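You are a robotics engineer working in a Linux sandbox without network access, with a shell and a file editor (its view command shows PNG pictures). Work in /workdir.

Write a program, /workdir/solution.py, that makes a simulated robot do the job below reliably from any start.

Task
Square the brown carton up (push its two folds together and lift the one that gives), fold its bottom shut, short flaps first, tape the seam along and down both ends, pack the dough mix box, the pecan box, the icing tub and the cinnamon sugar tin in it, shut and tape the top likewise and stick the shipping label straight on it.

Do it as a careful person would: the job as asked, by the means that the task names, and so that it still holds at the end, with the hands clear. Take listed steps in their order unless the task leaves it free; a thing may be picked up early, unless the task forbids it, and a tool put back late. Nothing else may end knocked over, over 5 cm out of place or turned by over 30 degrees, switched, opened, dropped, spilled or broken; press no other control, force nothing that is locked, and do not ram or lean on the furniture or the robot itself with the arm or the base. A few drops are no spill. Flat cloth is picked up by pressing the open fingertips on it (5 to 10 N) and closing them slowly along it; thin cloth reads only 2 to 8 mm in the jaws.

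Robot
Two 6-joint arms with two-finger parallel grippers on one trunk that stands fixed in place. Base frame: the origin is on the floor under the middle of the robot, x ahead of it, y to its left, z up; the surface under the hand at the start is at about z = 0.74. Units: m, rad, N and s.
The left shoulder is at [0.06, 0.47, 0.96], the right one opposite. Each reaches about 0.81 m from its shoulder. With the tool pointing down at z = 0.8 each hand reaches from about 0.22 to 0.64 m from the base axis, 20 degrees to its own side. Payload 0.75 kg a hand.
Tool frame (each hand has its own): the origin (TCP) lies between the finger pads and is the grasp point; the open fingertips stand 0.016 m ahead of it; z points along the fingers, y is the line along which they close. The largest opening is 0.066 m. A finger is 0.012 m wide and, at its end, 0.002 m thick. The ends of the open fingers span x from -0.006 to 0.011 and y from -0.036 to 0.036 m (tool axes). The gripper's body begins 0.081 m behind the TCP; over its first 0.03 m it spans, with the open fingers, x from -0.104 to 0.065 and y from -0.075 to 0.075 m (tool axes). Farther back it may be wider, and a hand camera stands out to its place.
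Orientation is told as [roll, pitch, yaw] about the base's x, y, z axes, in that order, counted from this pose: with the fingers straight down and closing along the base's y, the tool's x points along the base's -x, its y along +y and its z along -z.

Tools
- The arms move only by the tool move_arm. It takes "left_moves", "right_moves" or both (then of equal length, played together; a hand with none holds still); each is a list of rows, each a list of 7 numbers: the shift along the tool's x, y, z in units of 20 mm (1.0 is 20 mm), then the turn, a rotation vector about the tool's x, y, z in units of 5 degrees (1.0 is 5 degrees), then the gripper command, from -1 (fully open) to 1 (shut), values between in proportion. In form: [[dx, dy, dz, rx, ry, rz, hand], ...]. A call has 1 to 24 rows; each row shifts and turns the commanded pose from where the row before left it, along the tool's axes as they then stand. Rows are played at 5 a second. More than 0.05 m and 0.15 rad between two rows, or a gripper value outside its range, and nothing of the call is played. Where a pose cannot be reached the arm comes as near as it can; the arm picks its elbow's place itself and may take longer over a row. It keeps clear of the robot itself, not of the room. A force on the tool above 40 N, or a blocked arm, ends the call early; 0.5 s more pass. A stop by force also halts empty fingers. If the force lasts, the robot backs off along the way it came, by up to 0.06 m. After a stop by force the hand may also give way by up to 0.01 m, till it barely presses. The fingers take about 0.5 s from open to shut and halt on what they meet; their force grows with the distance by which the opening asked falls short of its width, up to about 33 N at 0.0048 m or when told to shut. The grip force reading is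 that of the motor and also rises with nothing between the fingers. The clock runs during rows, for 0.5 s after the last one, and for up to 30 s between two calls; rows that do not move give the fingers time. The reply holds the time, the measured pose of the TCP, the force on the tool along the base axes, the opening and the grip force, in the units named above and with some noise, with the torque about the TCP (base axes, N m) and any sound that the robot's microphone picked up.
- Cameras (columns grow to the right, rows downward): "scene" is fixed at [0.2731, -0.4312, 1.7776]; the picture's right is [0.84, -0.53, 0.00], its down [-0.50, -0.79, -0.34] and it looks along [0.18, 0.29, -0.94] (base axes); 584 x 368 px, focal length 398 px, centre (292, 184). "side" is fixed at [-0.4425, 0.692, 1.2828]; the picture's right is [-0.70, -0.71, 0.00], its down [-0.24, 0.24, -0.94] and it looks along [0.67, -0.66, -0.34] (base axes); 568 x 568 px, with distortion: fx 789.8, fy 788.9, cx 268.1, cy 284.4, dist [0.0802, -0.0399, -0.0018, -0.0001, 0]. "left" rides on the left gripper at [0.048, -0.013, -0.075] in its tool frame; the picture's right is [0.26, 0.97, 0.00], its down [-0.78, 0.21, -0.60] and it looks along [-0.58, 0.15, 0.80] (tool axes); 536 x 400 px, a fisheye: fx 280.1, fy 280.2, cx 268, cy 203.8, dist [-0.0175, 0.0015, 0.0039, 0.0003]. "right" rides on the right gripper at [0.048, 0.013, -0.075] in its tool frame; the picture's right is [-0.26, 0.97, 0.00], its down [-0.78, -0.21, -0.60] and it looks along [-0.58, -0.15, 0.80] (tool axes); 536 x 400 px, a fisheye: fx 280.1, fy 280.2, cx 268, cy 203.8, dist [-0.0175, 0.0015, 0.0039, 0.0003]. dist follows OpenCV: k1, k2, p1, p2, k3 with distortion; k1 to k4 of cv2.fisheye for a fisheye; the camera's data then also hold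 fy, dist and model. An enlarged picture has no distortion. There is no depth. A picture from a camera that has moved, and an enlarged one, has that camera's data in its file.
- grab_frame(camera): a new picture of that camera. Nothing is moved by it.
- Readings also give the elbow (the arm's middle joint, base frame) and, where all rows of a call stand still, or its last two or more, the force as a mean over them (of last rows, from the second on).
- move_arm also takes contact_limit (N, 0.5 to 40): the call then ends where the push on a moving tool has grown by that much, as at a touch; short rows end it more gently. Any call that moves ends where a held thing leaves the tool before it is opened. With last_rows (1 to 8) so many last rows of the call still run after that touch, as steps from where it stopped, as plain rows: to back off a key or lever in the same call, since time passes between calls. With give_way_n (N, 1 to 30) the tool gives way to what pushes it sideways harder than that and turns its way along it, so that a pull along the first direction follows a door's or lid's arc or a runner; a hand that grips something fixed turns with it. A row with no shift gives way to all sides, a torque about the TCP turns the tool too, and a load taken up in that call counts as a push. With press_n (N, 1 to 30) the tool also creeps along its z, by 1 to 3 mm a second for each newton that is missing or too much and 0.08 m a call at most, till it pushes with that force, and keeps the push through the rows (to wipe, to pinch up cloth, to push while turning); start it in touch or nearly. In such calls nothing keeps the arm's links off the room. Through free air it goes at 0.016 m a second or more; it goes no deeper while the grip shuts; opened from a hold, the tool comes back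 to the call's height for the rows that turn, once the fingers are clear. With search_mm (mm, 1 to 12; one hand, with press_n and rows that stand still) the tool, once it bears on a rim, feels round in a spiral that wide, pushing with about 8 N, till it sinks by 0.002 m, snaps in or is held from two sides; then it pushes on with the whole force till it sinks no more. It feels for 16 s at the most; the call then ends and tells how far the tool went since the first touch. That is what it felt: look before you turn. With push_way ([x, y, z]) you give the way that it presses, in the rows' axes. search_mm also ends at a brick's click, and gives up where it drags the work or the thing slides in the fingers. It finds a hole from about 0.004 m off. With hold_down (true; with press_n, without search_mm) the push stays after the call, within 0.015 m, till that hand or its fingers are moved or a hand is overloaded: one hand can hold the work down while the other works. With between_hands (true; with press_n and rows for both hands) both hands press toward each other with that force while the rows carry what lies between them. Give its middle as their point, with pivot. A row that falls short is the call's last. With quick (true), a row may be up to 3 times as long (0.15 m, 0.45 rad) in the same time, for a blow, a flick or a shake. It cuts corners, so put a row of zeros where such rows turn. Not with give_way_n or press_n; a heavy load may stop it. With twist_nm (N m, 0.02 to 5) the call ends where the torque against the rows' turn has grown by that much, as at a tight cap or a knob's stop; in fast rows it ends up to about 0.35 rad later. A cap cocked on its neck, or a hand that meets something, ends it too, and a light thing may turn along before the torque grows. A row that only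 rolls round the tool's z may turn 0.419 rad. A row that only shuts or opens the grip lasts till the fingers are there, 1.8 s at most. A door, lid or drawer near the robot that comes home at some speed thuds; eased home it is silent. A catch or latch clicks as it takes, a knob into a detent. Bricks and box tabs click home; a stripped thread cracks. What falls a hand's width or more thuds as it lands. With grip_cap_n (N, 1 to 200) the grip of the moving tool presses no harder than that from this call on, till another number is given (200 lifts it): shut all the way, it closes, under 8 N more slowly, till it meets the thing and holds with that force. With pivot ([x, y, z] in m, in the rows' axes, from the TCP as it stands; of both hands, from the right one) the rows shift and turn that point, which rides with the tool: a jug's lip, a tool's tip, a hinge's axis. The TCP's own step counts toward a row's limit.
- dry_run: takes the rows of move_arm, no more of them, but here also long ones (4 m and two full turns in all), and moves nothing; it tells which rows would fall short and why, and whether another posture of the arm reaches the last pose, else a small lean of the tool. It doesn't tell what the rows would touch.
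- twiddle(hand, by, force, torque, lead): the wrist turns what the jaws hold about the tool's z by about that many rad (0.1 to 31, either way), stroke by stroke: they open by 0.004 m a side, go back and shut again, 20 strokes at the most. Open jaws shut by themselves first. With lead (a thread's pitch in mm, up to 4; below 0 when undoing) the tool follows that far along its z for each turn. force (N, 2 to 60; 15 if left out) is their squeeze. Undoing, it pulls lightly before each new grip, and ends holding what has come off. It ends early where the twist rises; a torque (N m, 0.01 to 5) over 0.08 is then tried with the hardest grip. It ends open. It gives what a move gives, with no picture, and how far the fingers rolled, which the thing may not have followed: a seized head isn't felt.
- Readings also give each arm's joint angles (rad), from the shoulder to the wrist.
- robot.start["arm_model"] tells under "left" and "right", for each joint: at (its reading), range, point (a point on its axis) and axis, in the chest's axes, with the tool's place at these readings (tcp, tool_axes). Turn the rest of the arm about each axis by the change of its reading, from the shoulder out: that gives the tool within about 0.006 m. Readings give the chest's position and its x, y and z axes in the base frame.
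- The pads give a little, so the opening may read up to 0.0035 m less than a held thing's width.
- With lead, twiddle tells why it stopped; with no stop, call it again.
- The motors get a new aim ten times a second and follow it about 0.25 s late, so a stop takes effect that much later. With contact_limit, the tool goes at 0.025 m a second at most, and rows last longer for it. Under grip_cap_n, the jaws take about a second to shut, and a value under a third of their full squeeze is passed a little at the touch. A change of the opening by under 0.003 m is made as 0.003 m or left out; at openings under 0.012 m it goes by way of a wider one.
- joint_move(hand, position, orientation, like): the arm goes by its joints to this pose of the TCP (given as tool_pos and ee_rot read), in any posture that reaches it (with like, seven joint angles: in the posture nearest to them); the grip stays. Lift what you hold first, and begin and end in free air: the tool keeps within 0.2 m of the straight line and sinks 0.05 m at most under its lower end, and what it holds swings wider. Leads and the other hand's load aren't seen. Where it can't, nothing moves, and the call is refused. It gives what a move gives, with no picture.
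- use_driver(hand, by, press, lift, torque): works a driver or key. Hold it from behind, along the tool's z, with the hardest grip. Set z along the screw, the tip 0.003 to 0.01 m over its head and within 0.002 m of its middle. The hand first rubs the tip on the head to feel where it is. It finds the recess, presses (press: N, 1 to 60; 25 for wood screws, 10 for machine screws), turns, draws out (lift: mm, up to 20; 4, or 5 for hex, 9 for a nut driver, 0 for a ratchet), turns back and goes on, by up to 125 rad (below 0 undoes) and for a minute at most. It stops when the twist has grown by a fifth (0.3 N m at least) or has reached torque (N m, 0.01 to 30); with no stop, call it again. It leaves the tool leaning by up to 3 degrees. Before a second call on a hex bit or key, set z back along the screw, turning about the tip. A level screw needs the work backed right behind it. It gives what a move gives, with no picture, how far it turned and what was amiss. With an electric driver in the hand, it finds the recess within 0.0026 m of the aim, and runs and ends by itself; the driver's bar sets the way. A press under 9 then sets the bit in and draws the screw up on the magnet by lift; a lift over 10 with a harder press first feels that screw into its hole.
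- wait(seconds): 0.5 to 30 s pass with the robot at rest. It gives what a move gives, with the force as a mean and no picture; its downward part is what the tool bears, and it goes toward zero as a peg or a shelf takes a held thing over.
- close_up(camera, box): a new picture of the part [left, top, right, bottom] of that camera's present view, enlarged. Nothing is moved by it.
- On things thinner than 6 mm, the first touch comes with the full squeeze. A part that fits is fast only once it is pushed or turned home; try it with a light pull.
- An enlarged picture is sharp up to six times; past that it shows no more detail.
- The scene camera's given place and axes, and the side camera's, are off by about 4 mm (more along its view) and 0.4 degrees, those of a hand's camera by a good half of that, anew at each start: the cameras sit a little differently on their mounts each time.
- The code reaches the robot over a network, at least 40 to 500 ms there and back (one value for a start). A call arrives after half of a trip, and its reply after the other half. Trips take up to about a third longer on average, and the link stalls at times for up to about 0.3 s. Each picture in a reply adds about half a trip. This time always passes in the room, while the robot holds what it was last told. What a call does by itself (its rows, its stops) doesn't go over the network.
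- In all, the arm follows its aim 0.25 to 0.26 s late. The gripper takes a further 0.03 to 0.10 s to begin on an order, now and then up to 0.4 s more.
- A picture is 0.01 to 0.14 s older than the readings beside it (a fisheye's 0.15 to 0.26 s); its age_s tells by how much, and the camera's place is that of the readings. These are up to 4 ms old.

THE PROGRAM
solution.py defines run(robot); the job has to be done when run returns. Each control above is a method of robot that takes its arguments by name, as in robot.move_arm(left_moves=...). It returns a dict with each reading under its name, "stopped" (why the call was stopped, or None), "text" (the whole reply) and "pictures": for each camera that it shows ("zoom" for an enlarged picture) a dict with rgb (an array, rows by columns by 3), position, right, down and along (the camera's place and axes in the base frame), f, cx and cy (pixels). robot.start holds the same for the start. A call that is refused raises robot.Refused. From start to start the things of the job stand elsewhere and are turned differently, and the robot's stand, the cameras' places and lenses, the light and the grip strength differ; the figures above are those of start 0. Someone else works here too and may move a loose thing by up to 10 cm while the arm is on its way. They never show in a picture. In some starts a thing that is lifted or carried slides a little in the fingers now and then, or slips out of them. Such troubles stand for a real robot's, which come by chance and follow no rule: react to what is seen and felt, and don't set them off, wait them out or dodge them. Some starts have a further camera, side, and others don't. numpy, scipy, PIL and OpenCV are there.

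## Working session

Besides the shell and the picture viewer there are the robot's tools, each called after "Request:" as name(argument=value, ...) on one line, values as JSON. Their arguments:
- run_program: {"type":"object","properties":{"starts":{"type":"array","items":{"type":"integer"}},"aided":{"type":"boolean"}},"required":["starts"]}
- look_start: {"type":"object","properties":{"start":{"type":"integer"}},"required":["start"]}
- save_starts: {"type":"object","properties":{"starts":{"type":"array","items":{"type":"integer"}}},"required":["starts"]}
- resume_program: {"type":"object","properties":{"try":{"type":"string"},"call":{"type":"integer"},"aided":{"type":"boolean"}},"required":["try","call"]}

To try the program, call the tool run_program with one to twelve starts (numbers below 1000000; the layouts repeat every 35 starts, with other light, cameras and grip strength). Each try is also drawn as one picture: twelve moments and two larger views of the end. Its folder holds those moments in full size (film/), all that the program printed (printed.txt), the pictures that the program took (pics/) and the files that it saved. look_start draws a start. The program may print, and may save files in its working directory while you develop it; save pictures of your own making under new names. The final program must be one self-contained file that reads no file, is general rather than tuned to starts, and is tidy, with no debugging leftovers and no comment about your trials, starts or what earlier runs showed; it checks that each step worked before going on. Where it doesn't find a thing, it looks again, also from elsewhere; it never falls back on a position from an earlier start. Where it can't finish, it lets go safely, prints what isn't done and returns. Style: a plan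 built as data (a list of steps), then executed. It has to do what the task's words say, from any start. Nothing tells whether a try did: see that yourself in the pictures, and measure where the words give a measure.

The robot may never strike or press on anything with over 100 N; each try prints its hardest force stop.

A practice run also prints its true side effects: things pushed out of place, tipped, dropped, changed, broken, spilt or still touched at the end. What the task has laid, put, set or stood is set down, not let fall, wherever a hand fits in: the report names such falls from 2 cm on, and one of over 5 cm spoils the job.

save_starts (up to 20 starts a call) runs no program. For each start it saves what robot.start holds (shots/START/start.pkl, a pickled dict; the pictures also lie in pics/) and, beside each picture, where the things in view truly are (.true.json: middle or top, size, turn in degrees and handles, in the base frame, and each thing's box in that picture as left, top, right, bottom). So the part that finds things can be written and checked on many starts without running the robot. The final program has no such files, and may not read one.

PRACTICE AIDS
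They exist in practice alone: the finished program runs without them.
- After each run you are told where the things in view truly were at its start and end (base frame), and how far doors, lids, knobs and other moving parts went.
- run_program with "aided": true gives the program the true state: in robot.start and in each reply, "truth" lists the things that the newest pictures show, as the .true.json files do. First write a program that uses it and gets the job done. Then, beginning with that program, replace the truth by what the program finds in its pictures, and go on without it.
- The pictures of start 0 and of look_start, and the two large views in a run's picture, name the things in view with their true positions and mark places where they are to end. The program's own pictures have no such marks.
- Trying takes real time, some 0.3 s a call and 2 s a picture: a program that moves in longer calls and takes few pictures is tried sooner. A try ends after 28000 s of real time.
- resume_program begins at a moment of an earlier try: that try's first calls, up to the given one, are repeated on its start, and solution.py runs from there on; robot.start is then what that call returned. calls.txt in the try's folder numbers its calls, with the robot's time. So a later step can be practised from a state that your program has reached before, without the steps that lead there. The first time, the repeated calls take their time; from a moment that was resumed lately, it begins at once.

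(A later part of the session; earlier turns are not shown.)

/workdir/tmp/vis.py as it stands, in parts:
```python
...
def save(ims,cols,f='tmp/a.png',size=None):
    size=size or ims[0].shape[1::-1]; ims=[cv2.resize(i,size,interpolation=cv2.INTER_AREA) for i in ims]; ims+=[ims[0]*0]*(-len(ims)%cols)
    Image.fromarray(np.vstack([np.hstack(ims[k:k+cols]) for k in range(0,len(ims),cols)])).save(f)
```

```bash
cd /workdir; cat src/b_arms.py src/c_room.py
```

```text
class Unfinished(Exception):
    """A step could not be completed."""


OPEN, SHUT = -1.0, 1.0
NO_PUSH, NO_LOAD = np.zeros(3), np.zeros((0, 4))
TIP = vec(0.004, 0, 0.016)
STIFFNESS = vec(68, 900, 900, 100, 400, 40)
MOST_GIVE, MOST_TWIST = 0.068, 0.114
STICTION = vec(2, 0, 7, 4, 4.5, 2.5) / 1000, vec(0, 27, 0, 0, 0, 0) / 1000
SAG = vec(0, 4, 7, 0, 0, 0) / 1000, vec(0, 30, 0, 0, 0, 0) / 1000


def jaw(width):
    """The gripper command for an opening."""
    return float(np.clip(1 - 2 * width / 0.066, -1, 1))


class Pose:
    """A wanted place and axes of a tool, with its grip (None: as it is) and the force it is to exert."""

    def __init__(self, p, R, grip=None, push=NO_PUSH):
        self.p, self.R, self.grip, self.push = np.array(p, float), np.array(R, float), grip, np.array(push, float)

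    def but(self, shift=0.0, **changes):
        return Pose(**{**vars(self), 'p': self.p + shift, **changes})

    def toward(self, other, part):
        return Pose(self.p + (other.p - self.p) * part, self.R @ rotmat(rotvec(self.R.T @ other.R) * part),
                    self.grip if other.grip is None else other.grip, self.push + (other.push - self.push) * part)


def holding(point, R, grip=None, push=NO_PUSH, offset=TIP):
    """The pose that brings the fingertips, or another point given in the tool's frame, to a point of the room."""
    return Pose(point - R @ offset, R, grip, push)


class Hand:
    """One arm: its readings, the pose it is meant to have, and the command that makes up for its soft joints."""

    def __init__(self, name, start):
        self.name, self.side = name, 1 if name == 'left' else -1
        self.carry()
        self.nominal = self.chain = Chain(start['arm_model'][name], np.array(start['chest position']))
        self.read(start)
        self.goal, self.goal_q = Pose(self.p, self.R, OPEN), self.q
        self.aim_p, self.aim_R = self.p, TOOL_DOWN
        self.way, self.trim = np.zeros(6), np.zeros(6)

    def carry(self, load=NO_LOAD, weight=0, point=(0, 0, 0)):
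        """Tell what is held: balls that fill it, its weight and the point that does its work, in the tool's frame."""
        self.load, self.weight, self.point = load, weight, vec(*point)

    def working(self):
        return self.p + self.R @ self.point

    def lag(self):
        """How far the working point is behind its wanted place."""
        return self.goal.p + self.goal.R @ self.point - self.working()

    def read(self, reply):
        n = self.name
        R = Rotation.from_euler('xyz', reply[n + '_ee_rot']).as_matrix() @ TOOL_DOWN
        self.q = self.nominal.nearest(reply[n + '_tool_pos'], R, np.array(reply[n + '_joint angles'])[JOINTS])[0]
        self.p, self.R = self.chain.forward(self.q)[:2]
        self.width = reply[n + '_gripper_width']

    def halted(self):
        self.aim_p, self.aim_R = self.nominal.forward(self.q)[:2]
        self.goal, self.goal_q = Pose(self.p, self.R, self.goal.grip), self.q

    def most(self, point, force):
        """How many times a force can be exerted at a point, before the soft first joint has to be sent too far beyond it."""
        arm = (point - self.chain.shoulder) * (1, 1, 0)
        return STIFFNESS[0] * min(MOST_TWIST, MOST_GIVE / np.linalg.norm(arm)) / max(1e-3, abs(np.cross(arm, force)[2]))

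    def command(self, pose, q):
        """The joint angles to ask for, so that the arm comes to rest in a pose."""
        change = q - self.goal_q
        self.way = np.clip(self.way + change / 0.002, -1, 1)
        self.trim = self.trim * np.exp(-np.abs(change).max() / 0.5)
        self.goal, self.goal_q = pose, q
        strain = self.chain.torques(q, pose.push * min(1, self.most(pose.p, pose.push)), self.point)
        if self.weight:
            strain += self.chain.torques(q, self.weight * UP, self.load[:, :3].mean(0))
        strain /= STIFFNESS
        out = np.linalg.norm((pose.p - 0.15 * pose.R[:, 2] - self.chain.shoulder)[:2])
        return q + (STICTION[0] + STICTION[1] * out) * self.way - SAG[0] - SAG[1] * out + self.trim + strain

    def row(self, pose):
        """The row of move_arm that leads on to a pose."""
        p, R, _, _ = self.nominal.forward(self.command(pose, self.chain.nearest(pose.p, pose.R, self.goal_q)[0]))
        shift, twist = self.aim_R.T @ (p - self.aim_p), rotvec(self.aim_R.T @ R)
        part = 1 / max(1, np.linalg.norm(shift) / 0.049, np.linalg.norm(twist) / 0.148)
        self.aim_p, self.aim_R = self.aim_p + self.aim_R @ shift * part, self.aim_R @ rotmat(twist * part)
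        return [float(v) for v in (*shift * part / 0.02, *twist * part / (5 * DEG), pose.grip)]

    def correct(self):
        """Take the present lag of the joints into the next commands."""
        lag = self.goal_q - self.q
        self.way = np.where(np.abs(lag) > 0.002, np.sign(lag), self.way)
        self.trim = np.clip(self.trim + lag, -0.06, 0.06)


class Arms:
    """Moves the hands through poses given in the base frame."""

    def __init__(self, robot):
        self.robot = robot
        self.left, self.right = self.hands = Hand('left', robot.start), Hand('right', robot.start)
        self.reply, self.heard = robot.start, ''

    def take(self, reply):
        self.reply = reply
        self.heard += ' '.join(line for line in reply['text'].split('\n') if line.startswith('heard'))
        for hand in self.hands:
            hand.read(reply)
        return reply['stopped'] or ('out of reach' if 'out of reach' in reply['text'] else None)

    def play(self, paths, **options):
        """Play equally long lists of poses, one pose a row. Returns why it was stopped, if it was."""
        for first in range(0, len(next(iter(paths.values()))), 24):
            rows = {hand.name + '_moves': [hand.row(pose) for pose in path[first:first + 24]]
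                    for hand, path in paths.items()}
            stopped = self.take(self.robot.move_arm(**rows, **options))
            if stopped:
                for hand in self.hands:
                    hand.halted()
                return stopped
        return None

    def jump(self, hand, q):
        """Go to a posture by the joints. Tells whether the robot found a way."""
        before = copy.copy(hand)
        q = hand.command(Pose(*hand.chain.forward(q)[:2], hand.goal.grip), q)
        hand.aim_p, hand.aim_R, _, _ = hand.nominal.forward(q)
        angles = Rotation.from_matrix(hand.aim_R @ TOOL_DOWN.T).as_euler('xyz')
        try:
            stopped = self.take(self.robot.joint_move(hand=hand.name, position=hand.aim_p.tolist(),
                                                      orientation=angles.tolist(), like=np.insert(q, 2, 0).tolist()))
        except self.robot.Refused:
            vars(hand).update(vars(before))
            return False
        if stopped:
            for each in self.hands:
                each.halted()
            raise Unfinished('the %s arm was stopped on its way: %s' % (hand.name, stopped))
        return True

    def move(self, left=None, right=None, step=0.03, spin=6.0, **options):
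        """Go through waypoints on straight lines; both hands pass theirs together."""
        ways = {h: (w if isinstance(w, list) else [w]) for h, w in zip(self.hands, (left, right)) if w is not None}
        paths = {h: [h.goal] for h in ways}
        for k in range(max(len(w) for w in ways.values())):
            legs = {h: (paths[h][-1], w[min(k, len(w) - 1)]) for h, w in ways.items()}
            n = int(np.ceil(max(max(1, np.linalg.norm(b.p - a.p) / step, np.linalg.norm(b.push - a.push) / 4,
                                    np.linalg.norm(rotvec(a.R.T @ b.R)) / (spin * DEG)) for a, b in legs.values())))
            for h, (a, b) in legs.items():
                paths[h] += [a.toward(b, i / n) for i in range(1, n + 1)]
        return self.play({h: path[1:] for h, path in paths.items()}, **options)

    def go(self, hand, way, **options):
        return self.move(**{hand.name: way}, **options)

    def settle(self, *hands, within=0.002):
        """Bring hands that are in free air onto their poses."""
        for _ in range(3):
            off = [h for h in hands if np.linalg.norm(h.lag()) > within]
            if not off:
                return
            for hand in off:
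                hand.correct()
            self.play({h: [h.goal] for h in off})

    def feel(self, hand, way, most):
        """Creep along a direction till the hand comes no farther. Returns how far it got, or None."""
        give = (hand.chain.torques(hand.q, way, hand.point) ** 2 / STIFFNESS).sum()
        stride, margin = np.clip(8 * give, 0.0015, 0.004), np.clip(6 * give, 0.001, 0.0028)
        first, lag = hand.goal, []
        for gone in np.arange(stride, most + stride, stride):
            if self.go(hand, first.but(way * gone)):
                return (hand.p - first.p) @ way
            lag.append(hand.lag() @ way)
            if lag[-1] - min(lag) > margin:
                gone -= lag[-1] - min(lag)
                self.go(hand, first.but(way * gone))
                return gone
        return None

    def grip(self, hand, value, **options):
        return self.play({hand: [hand.goal.but(grip=value)] * 2}, **options)

    def wait(self, seconds):
        self.take(self.robot.wait(seconds=seconds))


TABLE = 0.74
FINGER_BALLS = np.array([(0, 1, 15, 1), (9, 1, 15, 1), (-1, 4, 2, 4), (9, 4, 2, 4), (-4, 7, -12, 7), (9, 7, -12, 7),
                         (-8, 10, -28, 10), (10, 10, -28, 10), (-11, 13, -45, 13), (11, 13, -45, 13),
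                         (-11, 13, -66, 13), (11, 13, -66, 13)]) / 1000
BODY_BALLS = np.array([(x, y, -90, 14) for x in (-17, 17) for y in (-62, -37, -12, 12, 37, 62)]
                      + [(52, 17, -82, 17), (-90, 0, -118, 28), (-55, 0, -120, 22)]
                      + [(0, 0, z, 38) for z in (-130, -165, -200)]) / 1000
CUBE = np.array(list(itertools.product((-1, 1), repeat=3)))
DRUM = np.array([heading(angle) + end * UP for angle in range(0, 360, 20) for end in (-1, 1)])
BRACKET, BODY = 6 + 13, 6 + len(BODY_BALLS)


class Block:
    """A piece of the room: a box, or a drum that stands in that box."""

    def __init__(self, centre, size, R=np.eye(3), drum=False):
        self.centre, self.half, self.R, self.drum = np.array(centre, float), np.array(size, float) / 2, R, drum

    def moved(self, foot, facing):
        return Block(foot + turn(UP, facing) @ self.centre, 2 * self.half, turn(UP, facing) @ self.R, self.drum)

    def corners(self):
        return self.centre + ((DRUM if self.drum else CUBE) * self.half) @ self.R.T

    def distance(self, points):
        d = (points - self.centre) @ self.R
        if self.drum:
            d[..., 0], d[..., 1] = np.hypot(d[..., 0], d[..., 1]), 0
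        d = np.abs(d) - self.half
        return np.linalg.norm(np.maximum(d, 0), axis=-1) + np.minimum(d.max(-1), 0)


def balls(hand, q, width):
    """Centres and radii of balls that fill the forearm, the hand's body, the fingers and the load, in this order."""
    p, R, wrist, elbow = hand.chain.forward(q)
    own = np.vstack([BODY_BALLS * vec(1, -hand.side, 1, 1), FINGER_BALLS, FINGER_BALLS * vec(1, -1, 1, 1), hand.load])
    spread = np.repeat((0, 0.5, -0.5, 0), (len(BODY_BALLS), len(FINGER_BALLS), len(FINGER_BALLS), len(hand.load)))
    places = own[:, :3] + np.multiply.outer(np.multiply.outer(width, spread), (0, 1, 0))
    along = np.linspace(0.15, 1, 6)[:, None]
    centres = np.concatenate([wrist[..., None, :] + along * (elbow - wrist)[..., None, :],
                              p[..., None, :] + places @ np.swapaxes(R, -1, -2)], -2)
    return centres, np.concatenate([np.full(6, 0.04), own[:, 3]])


def route(free, start, goal, low, high, detour):
    """Postures that lead from start to goal by free straight legs, found by growing two trees."""
    chance = np.random.default_rng(detour)
    trees = [[start]], [[goal]]
    found = [start, goal] if not detour and free(start, goal) else None
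    for k in range(1500):
        if found:
            break
        mine, others = trees[k % 2], trees[1 - k % 2]
        aim = np.clip(start + (goal - start) * chance.random() + chance.normal(0, 0.25 + k / 600, 6), low, high)
        base = min(mine, key=lambda way: np.abs(way[-1] - aim).sum())
        aim = base[-1] + (aim - base[-1]) * chance.uniform(0.3, 1)
        if abs(aim[4]) > 0.15 and free(base[-1], aim):
            mine.append(base + [aim])
            meet = min(others, key=lambda way: np.abs(way[-1] - aim).sum())
            if free(aim, meet[-1]):
                found = (mine[-1] + meet[::-1])[::1 - 2 * (k % 2)]
    if not found:
        return None
    way, k = [], 0
    while k < len(found) - 1:
        k = next(j for j in range(len(found) - 1, k, -1) if j == k + 1 or not detour and free(found[k], found[j]))
        way.append(found[k])
    return way


class Way:
    """Poses of one hand that it can go through, with the choice that gave them, their joint angles and openings."""

    def __init__(self, hand, option, poses, q, widths, merit):
        self.hand, self.option, self.poses, self.q, self.widths, self.merit = hand, option, poses, q, widths, merit


class Mover(Arms):
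    """Arms that know the room: they pick ways that they can follow, and travel around things."""

    def __init__(self, robot):
        super().__init__(robot)
        self.room = {'table': [Block((0.7, 0, TABLE - 0.1), (1.1, 3, 0.2))],
                     'stand': [Block((-0.13, 0, 0.73), (0.6, 1.5, 0.2))],
                     'mast': [Block((-0.2, 0, 1.3), (0.11, 0.11, 1), drum=True)]}
        self.refused = []

    def other(self, hand):
        return self.left if hand is self.right else self.right

    def gaps(self, hand, q, width, touch=(), ignore=()):
        """The least gap to the room; the fingers and the load may meet what is to be touched."""
        centres, radii = balls(hand, q, width)
        base = Block(hand.chain.shoulder - 0.05 * UP, (0.16, 0.16, 0.24))
        bracket = np.linalg.norm(centres[..., :6, :] - centres[..., BRACKET:BRACKET + 1, :], axis=-1).min(-1)
        gaps = [(base.distance(centres[..., 6:, :]) - radii[6:]).min(-1), 2 * (bracket - 0.066)]
        for name, blocks in self.room.items():
            n = BODY if name in touch else None
            gaps += [(b.distance(centres[..., :n, :]) - radii[:n]).min(-1) for b in blocks if name not in ignore]
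        return np.min(gaps, axis=0)

    def ways(self, hand, make, options, touch=(), ignore=(), width=0.0, gap=0.02):
        """The ways that the hand can follow, best first. Each option is a cost followed by arguments for make."""
        if not options:
            return []
        paths = [make(*option[1:]) for option in options]
        p, R = (np.array([[getattr(pose, k) for pose in path] for path in paths]) for k in 'pR')
        widths = np.maximum(width, 0.033 * (1 - np.array([[pose.grip for pose in path] for path in paths])))
        found = []
        for flipped in (False, True):
            q, room = hand.chain.inverse(p.reshape(-1, 3), R.reshape(-1, 3, 3), flipped)
            q, room = q.reshape(len(paths), -1, 6), room.reshape(len(paths), -1)
            ease = np.minimum(room - 0.07, np.abs(q[..., 4]) - 0.2).min(1) / 0.2
            smooth = np.abs(np.diff(q, axis=1)).max((1, 2), initial=0) < 1.0
            for k in np.flatnonzero((ease > 0) & smooth):
                clear = self.gaps(hand, q[k], widths[k], touch, ignore).min() / gap
                cost = options[k][0] + 0.02 * np.abs(q[k, 0] - hand.q).max() + 0.3 * flipped
                cost += sum(np.abs(q[k, 0] - posture).max() < 0.2 for posture in self.refused)
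                if clear > 0:
                    merit = min(ease[k], 1) + min(clear, 1) - cost
                    found.append(Way(hand, options[k][1:], paths[k], q[k], widths[k], merit))
        return sorted(found, key=lambda way: -way.merit)

    def choose(self, hand, make, options, **rules):
        found = self.ways(hand, make, options, **rules)
        if not found:
            raise Unfinished('the %s hand has no free way within its reach' % hand.name)
        return found[0]

    def pair(self, lefts, rights):
        """The best two ways that the hands can go side by side."""
        def merit(ways):
            (a, ra), (b, rb) = (balls(way.hand, way.q, way.widths) for way in ways)
            apart = (np.linalg.norm(a[:, :, None] - b[:, None], axis=-1) - ra[:, None] - rb).min()
            return ways[0].merit + ways[1].merit + min(apart / 0.015, 2) if apart > 0 else -np.inf

        best = max(itertools.product(lefts[:8], rights[:8]), key=merit, default=None)
        if best is None or merit(best) == -np.inf:
            raise Unfinished('the hands have no free way side by side')
        return best

    def legs(self, hand, goal, ignore, detour):
        """Postures that lead to a goal, clear of the room and of the other arm."""
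        other = self.other(hand)
        there, sizes = balls(other, other.q, other.width)

        def gaps(q):
            centres, radii = balls(hand, q, hand.width)
            apart = np.linalg.norm(centres[..., None, :] - there, axis=-1) - radii[:, None] - sizes
            return np.minimum(self.gaps(hand, q, hand.width, ignore=ignore), apart.min((-1, -2)) - 0.01)

        ends = np.array([hand.q, goal])
        at_ends = gaps(ends) - 0.004

        def free(a, b):
            q = np.linspace(a, b, 3 + int(np.abs(b - a) @ vec(20, 20, 15, 8, 8, 6)))
            needed = (at_ends + 0.04 * np.abs(q[:, None] - ends)[..., :3].max(-1)).min(-1)
            return np.all(gaps(q) > np.minimum(needed, 0.035))

        way = route(free, hand.q, goal, hand.chain.low + 0.1, hand.chain.high - 0.1, detour)
        if way is None:
            raise Unfinished('the %s arm finds no free route' % hand.name)
        strides = (1 + detour) * vec(0.6, 0.6, 0.6, 0.3, 0.3, 0.2)
        stops = [q for a, b in zip([hand.q] + way, way) for q in np.linspace(a, b, 2 + int(np.abs(b - a) @ strides))[1:]]
        return [q for q in stops[:-1] if abs(q[4]) > 0.12] + stops[-1:]

    def travel(self, hand, goal, ignore=()):
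        """Go to a posture by the joints; where the robot refuses a leg, take another route."""
        for detour in range(5):
            if all(self.jump(hand, q) for q in self.legs(hand, goal, ignore, detour)):
                return
        self.refused.append(goal)
        raise Unfinished('the %s arm refuses every route' % hand.name)

    def enter(self, *ways):
        """Take up the first pose of each way."""
        for way in ways:
            if way.poses[0].grip != way.hand.goal.grip:
                self.grip(way.hand, way.poses[0].grip)
            self.travel(way.hand, way.q[0])
```

```bash
cd /workdir; cat tmp/sweep.txt; cat tmp/off.py; cat tmp/st.sh tmp/f.sh; ls runs/135_start270; ls runs/135_start270/pics | tail -40 | tr '\n' ' '
```

```text
rng=np.random.default_rng(s+int(os.environ.get("SEED",0))); J.attempt=0
def stage(tag,f):
    n=len(OUT); APART[:]=9,''
    try: f(); ms=[float(x) for o in OUT[n:] if o[0]!='!' for x in __import__('re').findall(r'\)(-?\d\.\d)',o)]; bad=[o for o in OUT[n:] if o[0]=="!" and tag!="tape"]; r=('%s%.1f'%(tag,min(ms)) if ms and min(ms)<0.8 else '')+(' %s%s'%(tag,bad[0]) if bad else '')+(' %s apart%.0f'%(tag,APART[0]*1000) if APART[0]<0 else '')
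    except Unfinished as e: r=tag+' UNF '+str(e)[:30]
    del OUT[n:]
    if r: OUT.append(r)
def reset():
    J.holding_shut=J.taped=False; J.gun_place=None
    for h in J.arms.hands: h.carry(); put(h,Pose(*h.chain.forward(PARK)[:2],OPEN),PARK)
    E.find(GUN)
for rep in range(int(os.environ.get("REP",2))):
    d=(rng.uniform(-0.01,0.03),rng.uniform(-0.015,0.015),rng.uniform(-4,6)); OUT.append('B(%.0f,%.0f,%.0f)'%(d[0]*1000,d[1]*1000,d[2]))
    for g in GOODS: E.note(g,g.waiting,60)
    reset(); stood(0.937,(0,0,0,0),d); J.seen=True
    stage('fold',lambda:(J.fold_short(),J.fold_long())); stage('tape',lambda:(J.fetch_gun(),J.tape(),J.return_gun(),J.check_tape()))
    reset(); stood(0.937,(90,90,90,90),d); J.seen=True
    stage('swivel',J.swivel); stage('tip',J.tip_over); stage('stand',J.stand_up)
    d=(rng.uniform(-0.012,0.012),rng.uniform(-0.012,0.012),rng.uniform(-5,5)); OUT.append('T(%.0f,%.0f,%.0f)'%(d[0]*1000,d[1]*1000,d[2]))
    reset(); stood(0.853,(0,0,0,0),d); J.seen=True
    stage('splay',J.splay)
    for g in GOODS: stage(g.name[:3],lambda:J.pack(g)); J.room.pop(g.name,0); J.right.carry()
    stage('fold',lambda:(J.fold_short(),J.fold_long())); stage('tape',lambda:(J.fetch_gun(),J.tape(),J.return_gun(),J.check_tape()))
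    reset(); stood(0.853,(90,90,90,90),d); J.seen=True
    stage('label',lambda:(J.fetch_label(),J.lay_label(),J.smooth_label()))
# offline kinematic run over layouts:  [S='[..]'] [V=1] python3 tmp/off.py 'statements'   (J has the layout's inventory)
import sys,pickle,os,time
os.chdir('/workdir/tmp'); open('log.txt','w').close()
exec(open(os.environ.get('SOL','../solution.py')).read())
VERB=int(os.environ.get('V',0)); OUT=[]
def log(*a):
    if VERB: print(*a)
    elif a and str(a[0]).startswith('   ') and os.environ.get('WHY'): OUT.append('\n'+' '.join(map(str,a)))
def see(*a,**k): pass
tell=see
if os.environ.get("GOAL"): log=lambda *a: OUT.append(" ".join(map(str,a))) if "goal" in str(a[0]) else None
def note(tag,*ways): OUT.append(tag+' '+','.join('%s%.1f'%(short(w.option),w.merit) for w in ways))
APART=[9,'']
def put(h,pose,q):
    h.goal,h.goal_q,h.p,h.R,h.q=pose,q,pose.p,pose.R,q; h.width=max(0,(1-pose.grip)*0.033)
def play(A,paths,**o):
    A.heard+=' rip'
    for k in range(len(next(iter(paths.values())))):
        for h,P in paths.items():
            q,room=h.chain.nearest(P[k].p,P[k].R,h.q)
            if room<0.02 or abs(q[4])<0.12 or np.abs(q-h.q).max()>0.7: OUT.append('!%s room%.2f q%s'%(h.name[0],room,np.round(q/DEG).astype(int)))
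            put(h,P[k],q)
        (a,ra),(b,rb)=(balls(h,h.q,h.width) for h in A.hands)
        d=(np.linalg.norm(a[:,None]-b,axis=-1)-ra[:,None]-rb).min()
        if d<APART[0]: APART[:]=d,' '.join('%s:%d'%(f.name,f.lineno) for f in traceback.extract_stack()[2:5])
def jump(A,h,q):
    p,R,_,_=h.chain.forward(q); put(h,Pose(p,R,h.goal.grip),q); return True
def feel(A,h,w,m,*a,**k):
    d=min(m*0.42,max(0,tip(h)[2]-TABLE)) if w[2]<0 else m*0.42
    A.go(h,h.goal.but(w*d)); return d
_rip=Job.go
Arms.play=play; Arms.jump=jump; Arms.take=lambda A,r:None; Arms.wait=lambda *a:None; Arms.feel=feel
class Rb:
    start=pickle.load(open('../shots/24/start.pkl','rb'))
    def wait(**k): pass
Cameras.look=lambda *a,**k:None
def watch(E,point,radius,free):
    E.park(*free)
    for h in free: E.peek(h,point,0.46,h.side*vec(130,115,145))
Eyes.watch=watch; Job.check_grip=lambda *a:None
def carton(E,free,*priors): E.watch(priors[0].middle(),0.3,free); return copy.copy(priors[0])
Eyes.carton=carton; Eyes.taped=lambda *a:True; Eyes.label=lambda E,b,e,d:(e,b.facing-90)
def find(E,thing,*a,**k): return E.note(thing,*E.places[thing.name])
Eyes.find=find
def squared():
    J.unfold(); J.box.angle=92; J.park(*J.arms.hands); J.room['carton']=J.box.walls(); OUT.clear(); APART[:]=9,''
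def stood(h=0.937,a=(0,0,0,0),d=(0,0,0)): J.model(Carton(vec(*J.place,h)+(*d[:2],0),FACING+d[2],a))
INV=pickle.load(open('inv.pkl','rb'))
for s in eval(os.environ.get('S','range(35)')):
    OUT.clear(); APART[:]=9,''; t=time.time(); J=Job(Rb); E=J.eyes; E.places=dict(INV[s]); E.edge=max(E.places.pop('edge'),E.places['carton'][0][0]-0.21)
    E.places.setdefault('tape gun',None); E.places['tape gun']=E.places['tape gun'] or (vec(0.5,-0.7,TABLE),0)
    E.furnish(); J.park(*J.arms.hands)
    for th in (FLAT,GUN,FEEDER,*GOODS): E.find(th)
    E.note_board(); foot,facing=E.places["carton"]; J.box=Sleeve(foot+0.085*heading(facing+90),facing,2); J.place=eval(os.environ.get('PL','np.clip(E.edge+0.015+0.1,0.39,0.46),-0.184'))
    if not os.environ.get('GOODS'):
        for g in GOODS: E.note(g,g.waiting,60)
    try: exec(sys.argv[1])
    except Unfinished as e: OUT.append('UNF '+str(e))
    print(s,' '.join(OUT)[:int(os.environ.get('W',300))],'|%.0f %s %.0fs'%(APART[0]*1000,APART[1],time.time()-t))
#!/bin/bash
# st.sh RUN STAGE : the log of one stage
cd /workdir; for d in runs/$1*; do echo "#### $d"; awk -v f=$2 '/^== /{on=($2==f)} on' $d/log.txt | sed 's/  */ /g; s/\[ /[/g' | grep -v "${X:-^$}" | cut -c1-${W:-150} | head -${N:-60}; done
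#!/bin/bash
# f.sh RUN : mishaps with the stage they fell in
cd /workdir; for d in runs/$1_*; do echo "#### $d"; awk '/^== /{s=$0} /UNF|GAVE|MOVED/{if(s!=p)print s; p=s; print}' $d/log.txt | sed 's/  */ /g; s/\[ /[/g' | cut -c1-${W:-170} | head -${N:-12}; grep -A14 Traceback $d/printed.txt | tail -4; done
calls.txt
film
film.png
pics
printed.txt
solution.py
801_left.json 801_left.png 819_zoom.json 819_zoom.png 823_left.json 823_left.png 826_right.json 826_right.png 831_zoom.json 831_zoom.png 833_left.json 833_left.png 835_right.json 835_right.png 845_zoom.json 845_zoom.png 849_left.json 849_left.png 876_zoom.json 876_zoom.png 880_right.json 880_right.png 884_right.json 884_right.png 885_zoom.json 885_zoom.png 977_right.json 977_right.png 978_zoom.json 978_zoom.png 982_zoom.json 982_zoom.png 987_left.json 987_left.png 991_right.json 991_right.png 995_left.json 995_left.png 996_zoom.json 996_zoom.png 
```

```bash
cd /workdir; for s in 214 216 219; do N=80 W=110 tmp/st.sh 134_start$s 8 | grep -E '^#|^0\.(0[5-9]|1)|seam|off' ; done
```

```text
#### runs/134_start214
0.062 0.014 #400 vuz[3 82 9] lag[5 3 2] w22.1 GUN-16,104,162/t90
0.070 0.014 #402 vuz[3 92 8] lag[5 2 1] w22.1 *rip GUN-15,117,161/t90
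0.076 0.014 #403 vuz[4 97 7] lag[4 3 1] w22.4 GUN-14,124,160/t90
0.082 0.014 #404 vuz[2 102 6] lag[6 3 2] w22.4 GUN-16,130,159/t90
0.088 0.014 #405 vuz[3 107 5] lag[5 4 2] w22.8 GUN-15,136,158/t90
0.094 0.014 #406 vuz[2 114 4] lag[6 4 2] w22.8 GUN-15,142,158/t90
0.100 0.014 #407 vuz[3 119 4] lag[5 5 1] w22.8 *rip GUN-14,148,158/t90
0.106 0.014 #408 vuz[3 124 4] lag[5 6 1] w22.8 GUN-14,153,158/t90
0.112 0.014 #409 vuz[2 130 4] lag[6 6 0] w22.8 GUN-15,159,158/t90
0.118 0.014 #410 vuz[3 136 4] lag[5 5 0] w22.8 GUN-15,164,158/t91
0.124 0.014 #411 vuz[-1 162 -10] lag[9 -14 14] w21.8 GUN-17,183,140/t90
0.124 0.008 #412 vuz[1 149 -14] lag[7 -1 12] w21.8 GUN-16,199,129/t91
0.124 0.004 #413 vuz[4 138 -12] lag[4 9 6] w21.8 GUN-10,214,119/t92
0.124 0.002 #414 vuz[7 134 -13] lag[1 14 5] w21.8 GUN-5,232,103/t93
0.124 0.002 #415 vuz[9 133 -13] lag[-1 15 5] w21.8 *rip GUN-2,250,84/t94
0.124 0.002 #416 vuz[9 128 -14] lag[-1 8 6] w22.4 GUN-4,245,81/t93
0.124 0.002 #417 vuz[9 126 -16] lag[-1 4 8] w22.8 GUN-4,242,79/t93
0.124 -0.008 #418 vuz[11 126 -24] lag[-3 1 6] w22.8 *rip GUN-4,241,71/t94
0.124 -0.018 #419 vuz[11 126 -34] lag[-3 0 6] w22.8 GUN-4,241,62/t94
0.124 -0.026 #420 vuz[11 125 -43] lag[-3 0 6] w22.8 GUN-5,240,54/t94
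off #422 vuz[6 198 76] lag[2 -3 4] w22.4 *snap GUN-12,264,211/t90
 seam 99999999999999999999999 99999999999999999999999 99999999999999999999999
#### runs/134_start216
0.062 0.014 #404 vuz[4 78 7] lag[4 3 1] w21.7 GUN-11,99,162/t92
0.070 0.014 #406 vuz[3 85 7] lag[5 4 1] w21.7 *rip BOX361,-261,881/y-37/t90 GUN-11,110,161/t92
0.076 0.014 #407 vuz[4 93 6] lag[4 3 1] w22.0 GUN-11,119,161/t92
0.082 0.014 #408 vuz[3 96 5] lag[5 5 2] w22.0 GUN-12,123,160/t92
0.088 0.014 #409 vuz[2 102 4] lag[6 5 1] w22.0 GUN-12,130,160/t92
0.094 0.014 #410 vuz[2 108 4] lag[6 5 1] w22.3 *rip GUN-12,136,159/t92
0.100 0.014 #411 vuz[2 114 4] lag[6 5 1] w22.3 GUN-11,142,159/t92
0.106 0.014 #412 vuz[2 120 3] lag[6 6 1] w22.3 GUN-12,147,159/t92
0.112 0.014 #413 vuz[2 125 3] lag[6 7 1] w22.3 GUN-12,153,158/t92
0.118 0.014 #414 vuz[-2 153 -11] lag[10 -15 14] w21.5 GUN-15,172,143/t92
0.118 0.008 #415 vuz[1 140 -13] lag[7 -3 11] w21.7 GUN-13,189,133/t93
0.118 0.004 #416 vuz[2 133 -15] lag[6 4 9] w21.7 GUN-10,208,120/t93
0.118 0.002 #417 vuz[6 130 -15] lag[2 7 6] w21.7 GUN-6,226,104/t94
0.118 0.002 #418 vuz[7 128 -15] lag[1 9 6] w22.0 *rip GUN-2,244,85/t95
0.118 0.002 #419 vuz[7 127 -17] lag[1 3 8] w22.3 GUN-3,242,83/t95
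0.118 0.002 #420 vuz[7 123 -17] lag[1 4 8] w22.6 GUN-2,238,81/t94
0.118 -0.008 #421 vuz[9 123 -27] lag[-1 1 8] w22.6 *rip GUN-1,237,72/t94
0.118 -0.018 #422 vuz[10 122 -36] lag[-2 0 7] w22.6 GUN-2,236,64/t95
0.118 -0.026 #423 vuz[10 122 -43] lag[-2 0 6] w22.6 GUN-2,236,56/t95
off #425 vuz[5 195 74] lag[3 -3 5] w22.6 *snap GUN-10,260,212/t93
 seam 99999999999999999999999 89999999999999999999999 99999999999999999999999
#### runs/134_start219
0.062 0.014 #419 vuz[13 76 10] lag[6 6 3] w22.2 GUN2,88,161/t90
0.070 0.014 #421 vuz[13 85 9] lag[6 6 2] w22.2 GUN2,99,160/t90
0.076 0.014 #422 vuz[13 91 8] lag[6 6 1] w22.2 *rip GUN2,107,159/t90
0.082 0.014 #423 vuz[14 98 8] lag[5 5 1] w22.2 GUN4,116,158/t90
0.088 0.014 #424 vuz[14 101 7] lag[5 7 1] w22.6 GUN4,119,158/t90
0.094 0.014 #425 vuz[14 108 7] lag[5 7 1] w22.6 GUN4,126,158/t90
0.100 0.014 #426 vuz[14 114 7] lag[5 7 1] w22.6 *rip GUN4,132,158/t90
0.106 0.014 #427 vuz[13 120 6] lag[6 6 1] w22.6 GUN3,139,157/t91
0.112 0.014 #428 vuz[14 125 6] lag[5 7 0] w22.6 GUN3,144,157/t90
0.118 0.014 #429 vuz[15 134 6] lag[4 4 0] w22.6 GUN4,151,157/t91
0.124 0.014 #430 vuz[13 157 -5] lag[6 -13 12] w21.5 GUN2,168,142/t91
0.124 0.008 #431 vuz[13 147 -12] lag[6 -2 12] w21.8 GUN4,184,129/t91
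0.124 0.004 #432 vuz[15 134 -11] lag[4 10 8] w21.8 GUN7,198,118/t92
0.124 0.002 #433 vuz[17 133 -13] lag[2 11 7] w21.8 GUN11,218,102/t93
0.124 0.002 #434 vuz[19 131 -13] lag[0 13 7] w21.8 *rip GUN15,234,83/t95
0.124 0.002 #435 vuz[20 129 -15] lag[-1 5 9] w22.2 GUN15,232,80/t94
0.124 0.002 #436 vuz[20 125 -16] lag[-1 5 10] w22.6 GUN15,228,78/t93
0.124 -0.008 #437 vuz[21 125 -25] lag[-2 1 9] w22.6 *rip GUN14,228,70/t94
0.124 -0.018 #438 vuz[21 125 -33] lag[-2 0 8] w22.6 GUN15,227,61/t94
0.124 -0.026 #439 vuz[21 125 -42] lag[-2 0 8] w22.6 BOX399,-255,881/y-37/t90 GUN14,226,53/t94
off #441 vuz[16 199 77] lag[3 -4 5] w22.6 *snap GUN6,253,209/t91
 seam 99999999999999999999000 19999999999999999999999 99999999999999999999999
```

```bash
cd /workdir; head -c 1500 runs/135_start270/calls.txt; echo; grep -n "rip" runs/135_start270/calls.txt | head -5; ls runs/135_start270/pics/*.png | xargs -n1 basename | tr '\n' ' '; cat tmp/t_x.py
```

```text
1 1.4 s joint_move
2 2.8 s joint_move
3 4.2 s joint_move
4 5.7 s joint_move
5 5.8 s close_up
6 6.1 s close_up
7 6.3 s close_up
8 8.0 s joint_move
9 9.6 s joint_move
10 10.7 s wait
11 10.9 s grab_frame
12 12.2 s joint_move
13 13.5 s joint_move
14 14.7 s joint_move
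15 15.9 s wait
16 16.1 s grab_frame
17 17.7 s joint_move
18 19.3 s joint_move
19 20.9 s joint_move
20 22.4 s joint_move
21 23.8 s joint_move
22 25.0 s wait
23 25.1 s grab_frame
24 27.7 s joint_move
25 30.1 s joint_move
26 32.6 s joint_move
27 33.8 s wait
28 33.9 s grab_frame
29 35.7 s joint_move
30 37.3 s joint_move
31 39.0 s joint_move
32 40.2 s wait
33 40.3 s grab_frame
34 42.1 s joint_move
35 43.6 s joint_move
36 45.2 s joint_move
37 46.5 s joint_move
38 47.6 s wait
39 47.8 s grab_frame
40 49.2 s joint_move
41 50.6 s joint_move
42 52.0 s joint_move
43 53.3 s joint_move
44 54.9 s joint_move
45 56.5 s joint_move
46 57.7 s wait
47 57.8 s grab_frame
48 59.2 s joint_move
49 60.5 s joint_move
50 61.7 s joint_move
51 62.9 s wait
52 63.0 s grab_frame
53 64.6 s joint_move
54 66.2 s joint_move
55 67.7 s joint_move
56 69.2 s joint_move
57 70.7 s joint_move
58 71.8 s wait
59 72.0 s grab_frame
60 74.5 s joint_move
61 77.0 s joint_move
62 79.4 s joint_move
63 80.6 s wait
64 80.7 s grab_frame
65 82.5 s joint_move
66 84.2 s joint_move
67 85.8 s joint_move
68 87.0 s wait
69 87.1 s grab_frame
70 88.8 s joint_move
71 90.4 s joint_move
72 92.0 s joint_move
73 93.2 s joint_move
74 94.4 s wait
75 94.6 s grab_frame
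76 96.0 s joint_move

000_left.png 000_right.png 000_scene.png 000_side.png 006_zoom.png 007_zoom.png 008_zoom.png 013_left.png 019_left.png 027_left.png 034_left.png 040_left.png 047_left.png 057_right.png 063_right.png 071_right.png 078_right.png 084_right.png 091_right.png 098_right.png 1005_zoom.png 1007_right.png 1012_zoom.png 1021_zoom.png 1026_left.png 1029_right.png 1034_zoom.png 1036_left.png 103_left.png 104_zoom.png 1072_zoom.png 134_left.png 135_zoom.png 160_left.png 161_zoom.png 185_left.png 186_zoom.png 215_zoom.png 219_left.png 223_right.png 229_zoom.png 231_right.png 265_zoom.png 269_left.png 273_right.png 278_zoom.png 280_right.png 330_zoom.png 334_left.png 338_right.png 345_zoom.png 347_left.png 349_right.png 367_zoom.png 371_left.png 375_right.png 380_zoom.png 382_left.png 384_right.png 395_zoom.png 399_left.png 427_zoom.png 431_right.png 435_right.png 436_zoom.png 528_right.png 529_zoom.png 533_zoom.png 538_left.png 541_right.png 548_zoom.png 550_left.png 552_right.png 562_zoom.png 567_left.png 572_right.png 580_zoom.png 582_left.png 584_right.png 598_zoom.png 603_left.png 607_right.png 611_zoom.png 613_left.png 615_right.png 633_zoom.png 637_left.png 640_right.png 646_zoom.png 648_right.png 660_zoom.png 665_left.png 669_right.png 676_right.png 677_zoom.png 685_zoom.png 687_left.png 709_right.png 710_zoom.png 712_right.png 713_zoom.png 715_right.png 716_zoom.png 722_right.png 723_zoom.png 739_zoom.png 741_left.png 757_right.png 758_zoom.png 768_zoom.png 770_left.png 789_right.png 790_zoom.png 799_zoom.png 801_left.png 819_zoom.png 823_left.png 826_right.png 831_zoom.png 833_left.png 835_right.png 845_zoom.png 849_left.png 876_zoom.png 880_right.png 884_right.png 885_zoom.png 977_right.png 978_zoom.png 982_zoom.png 987_left.png 991_right.png 995_left.png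 996_zoom.png import sys; sys.argv=['x']; __name__='m'
exec(open('/workdir/tmp/t_rep.py').read())
d='/workdir/runs/135_start256'; views=replay(d); C=J.eyes.cameras
def hand_view(f,n):
    v=pic(f); M=View(Rb.start['pictures'][n]); h=C.hands[n]; p0,R0=h.nominal.forward(h.nominal.nearest(Rb.start[n+'_tool_pos'],TOOL_DOWN,PARK)[0])[:2]
    R=v.R@M.R.T@R0; p=v.p-R@(R0.T@(M.p-p0)); qs=[h.nominal.inverse(p[None],R[None],fl) for fl in (0,1)]; print('   q',[(np.round(q[0][0]/DEG).astype(int),round(q[1][0],2)) for q in qs]); h.q=max(qs,key=lambda q:q[1][0])[0][0]; return C.develop((n,v,h.q))
J.left.q=PARK
_fit=fit
def fit(*a,**k):
    r=_fit(*a,**k); print('     ',np.round(r[0],3),np.round(r[1:],2)); return r
ims=[]
for n,g,yaw in ((693,0,50),(704,0,50),(736,1,-150),(770,1,-150),(801,1,-150)):
    G=GOODS[g]; print(n,G.name); vs=[hand_view(d+'/pics/%d_right.png'%n,'right'),C.develop(('scene',pic(d+'/pics/%d_zoom.png'%(n+1)),None))]
    print(locate(G,vs,DECK,around(G.waiting,0.12),(G.waiting,yaw)))
    v=vs[0]; e=evidence(v,G.colours); im=v.rgb.copy(); im[e>0]=(im[e>0]*0.5+(0,120,0)); im[e<0]=im[e<0]*0.6+(90,0,0); ims.append(im)
Image.fromarray(np.hstack(ims[:4])).resize((1608,300)).save('/workdir/tmp/a.png')
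```

```bash
cd /workdir; d=runs/135_start270/pics; python3 - <<'P'
from PIL import Image
d='/workdir/runs/135_start270/pics/'
ims=[Image.open(d+n+'.png').convert('RGB') for n in ('533_zoom','538_left','541_right','562_zoom','567_left','572_right')]
print([i.size for i in ims])
W=Image.new('RGB',(1500,1000))
for k,i in enumerate(ims):
    if i.size==(536,400): i=i.crop((148,84,388,324))
    W.paste(i.resize((500,500),Image.LANCZOS),(500*(k%3),500*(k//3)))
W.save('/workdir/tmp/a.png')
P
```

```text
[(584, 368), (536, 400), (536, 400), (584, 368), (536, 400), (536, 400)]
```

View /workdir/tmp/a.png

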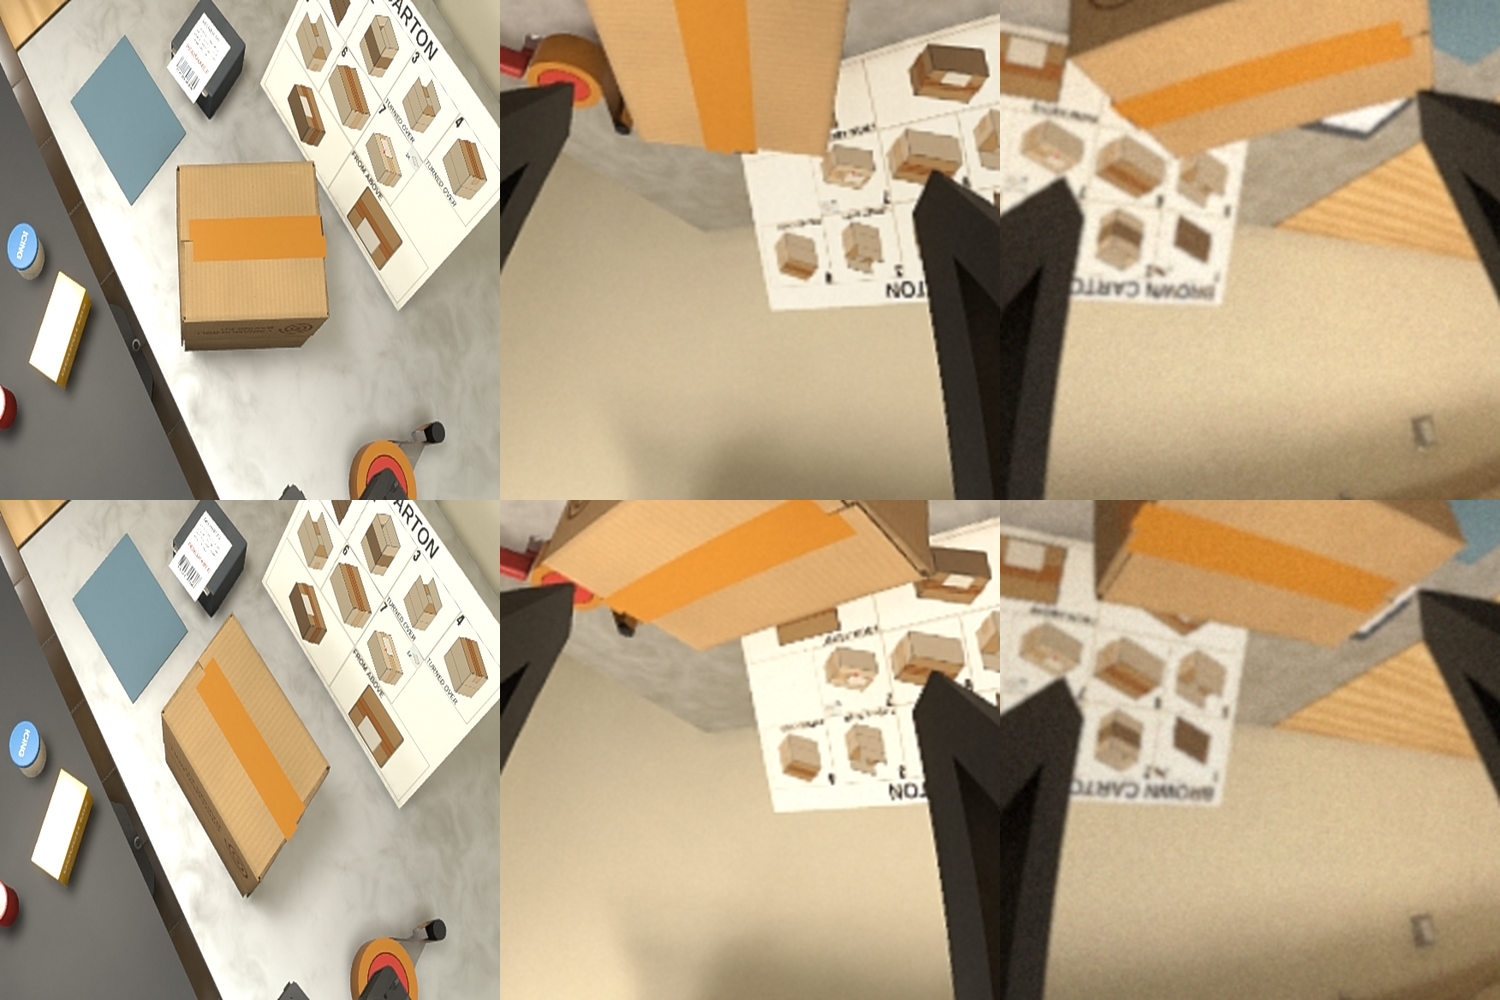

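```bash
cd /workdir; cat > tmp/t_ends.py <<'P'
import sys,glob,json,re,numpy as np
from PIL import Image,ImageDraw
# after-tape look and after-swivel look of each run
rows=[]
for d in sys.argv[1:]:
    fs=sorted(glob.glob(d+'/pics/*.png'),key=lambda f:int(re.findall(r'(\d+)_',f.split('/')[-1])[0]))
    ns=[(int(f.split('/')[-1].split('_')[0]),f.split('_')[-1][:-4],f) for f in fs]
    gaps=[k for k in range(1,len(ns)) if ns[k][0]-ns[k-1][0]>70]
    k=gaps[0]
    # last stroke of the bottom
    for g in gaps:
        if g<len(ns)-30: k=g
    L=[x for x in ns[k:] if x[1]=='left'][:3]; R=[x for x in ns[k:] if x[1]=='right' and x[0]>L[0][0]][:3]
    rows.append((d[-3:],[L[0][2],R[0][2],L[2][2],R[2][2]]))
n=len(rows); W=Image.new('RGB',(4*2*200,130*((n+1)//2)))
for k,(t,fs) in enumerate(rows):
    for j,f in enumerate(fs):
        W.paste(Image.open(f).convert('RGB').crop((130,0,390,169)).resize((200,130),Image.LANCZOS),(800*(k%2)+200*j,130*(k//2)))
    ImageDraw.Draw(W).text((800*(k%2)+2,130*(k//2)+2),t,fill=(0,0,255))
W.save('/workdir/tmp/a.png')
P
python3 tmp/t_ends.py runs/135_start{248,250,253,260,262,270,271,273,275,279}
```

```text
(no output)
```

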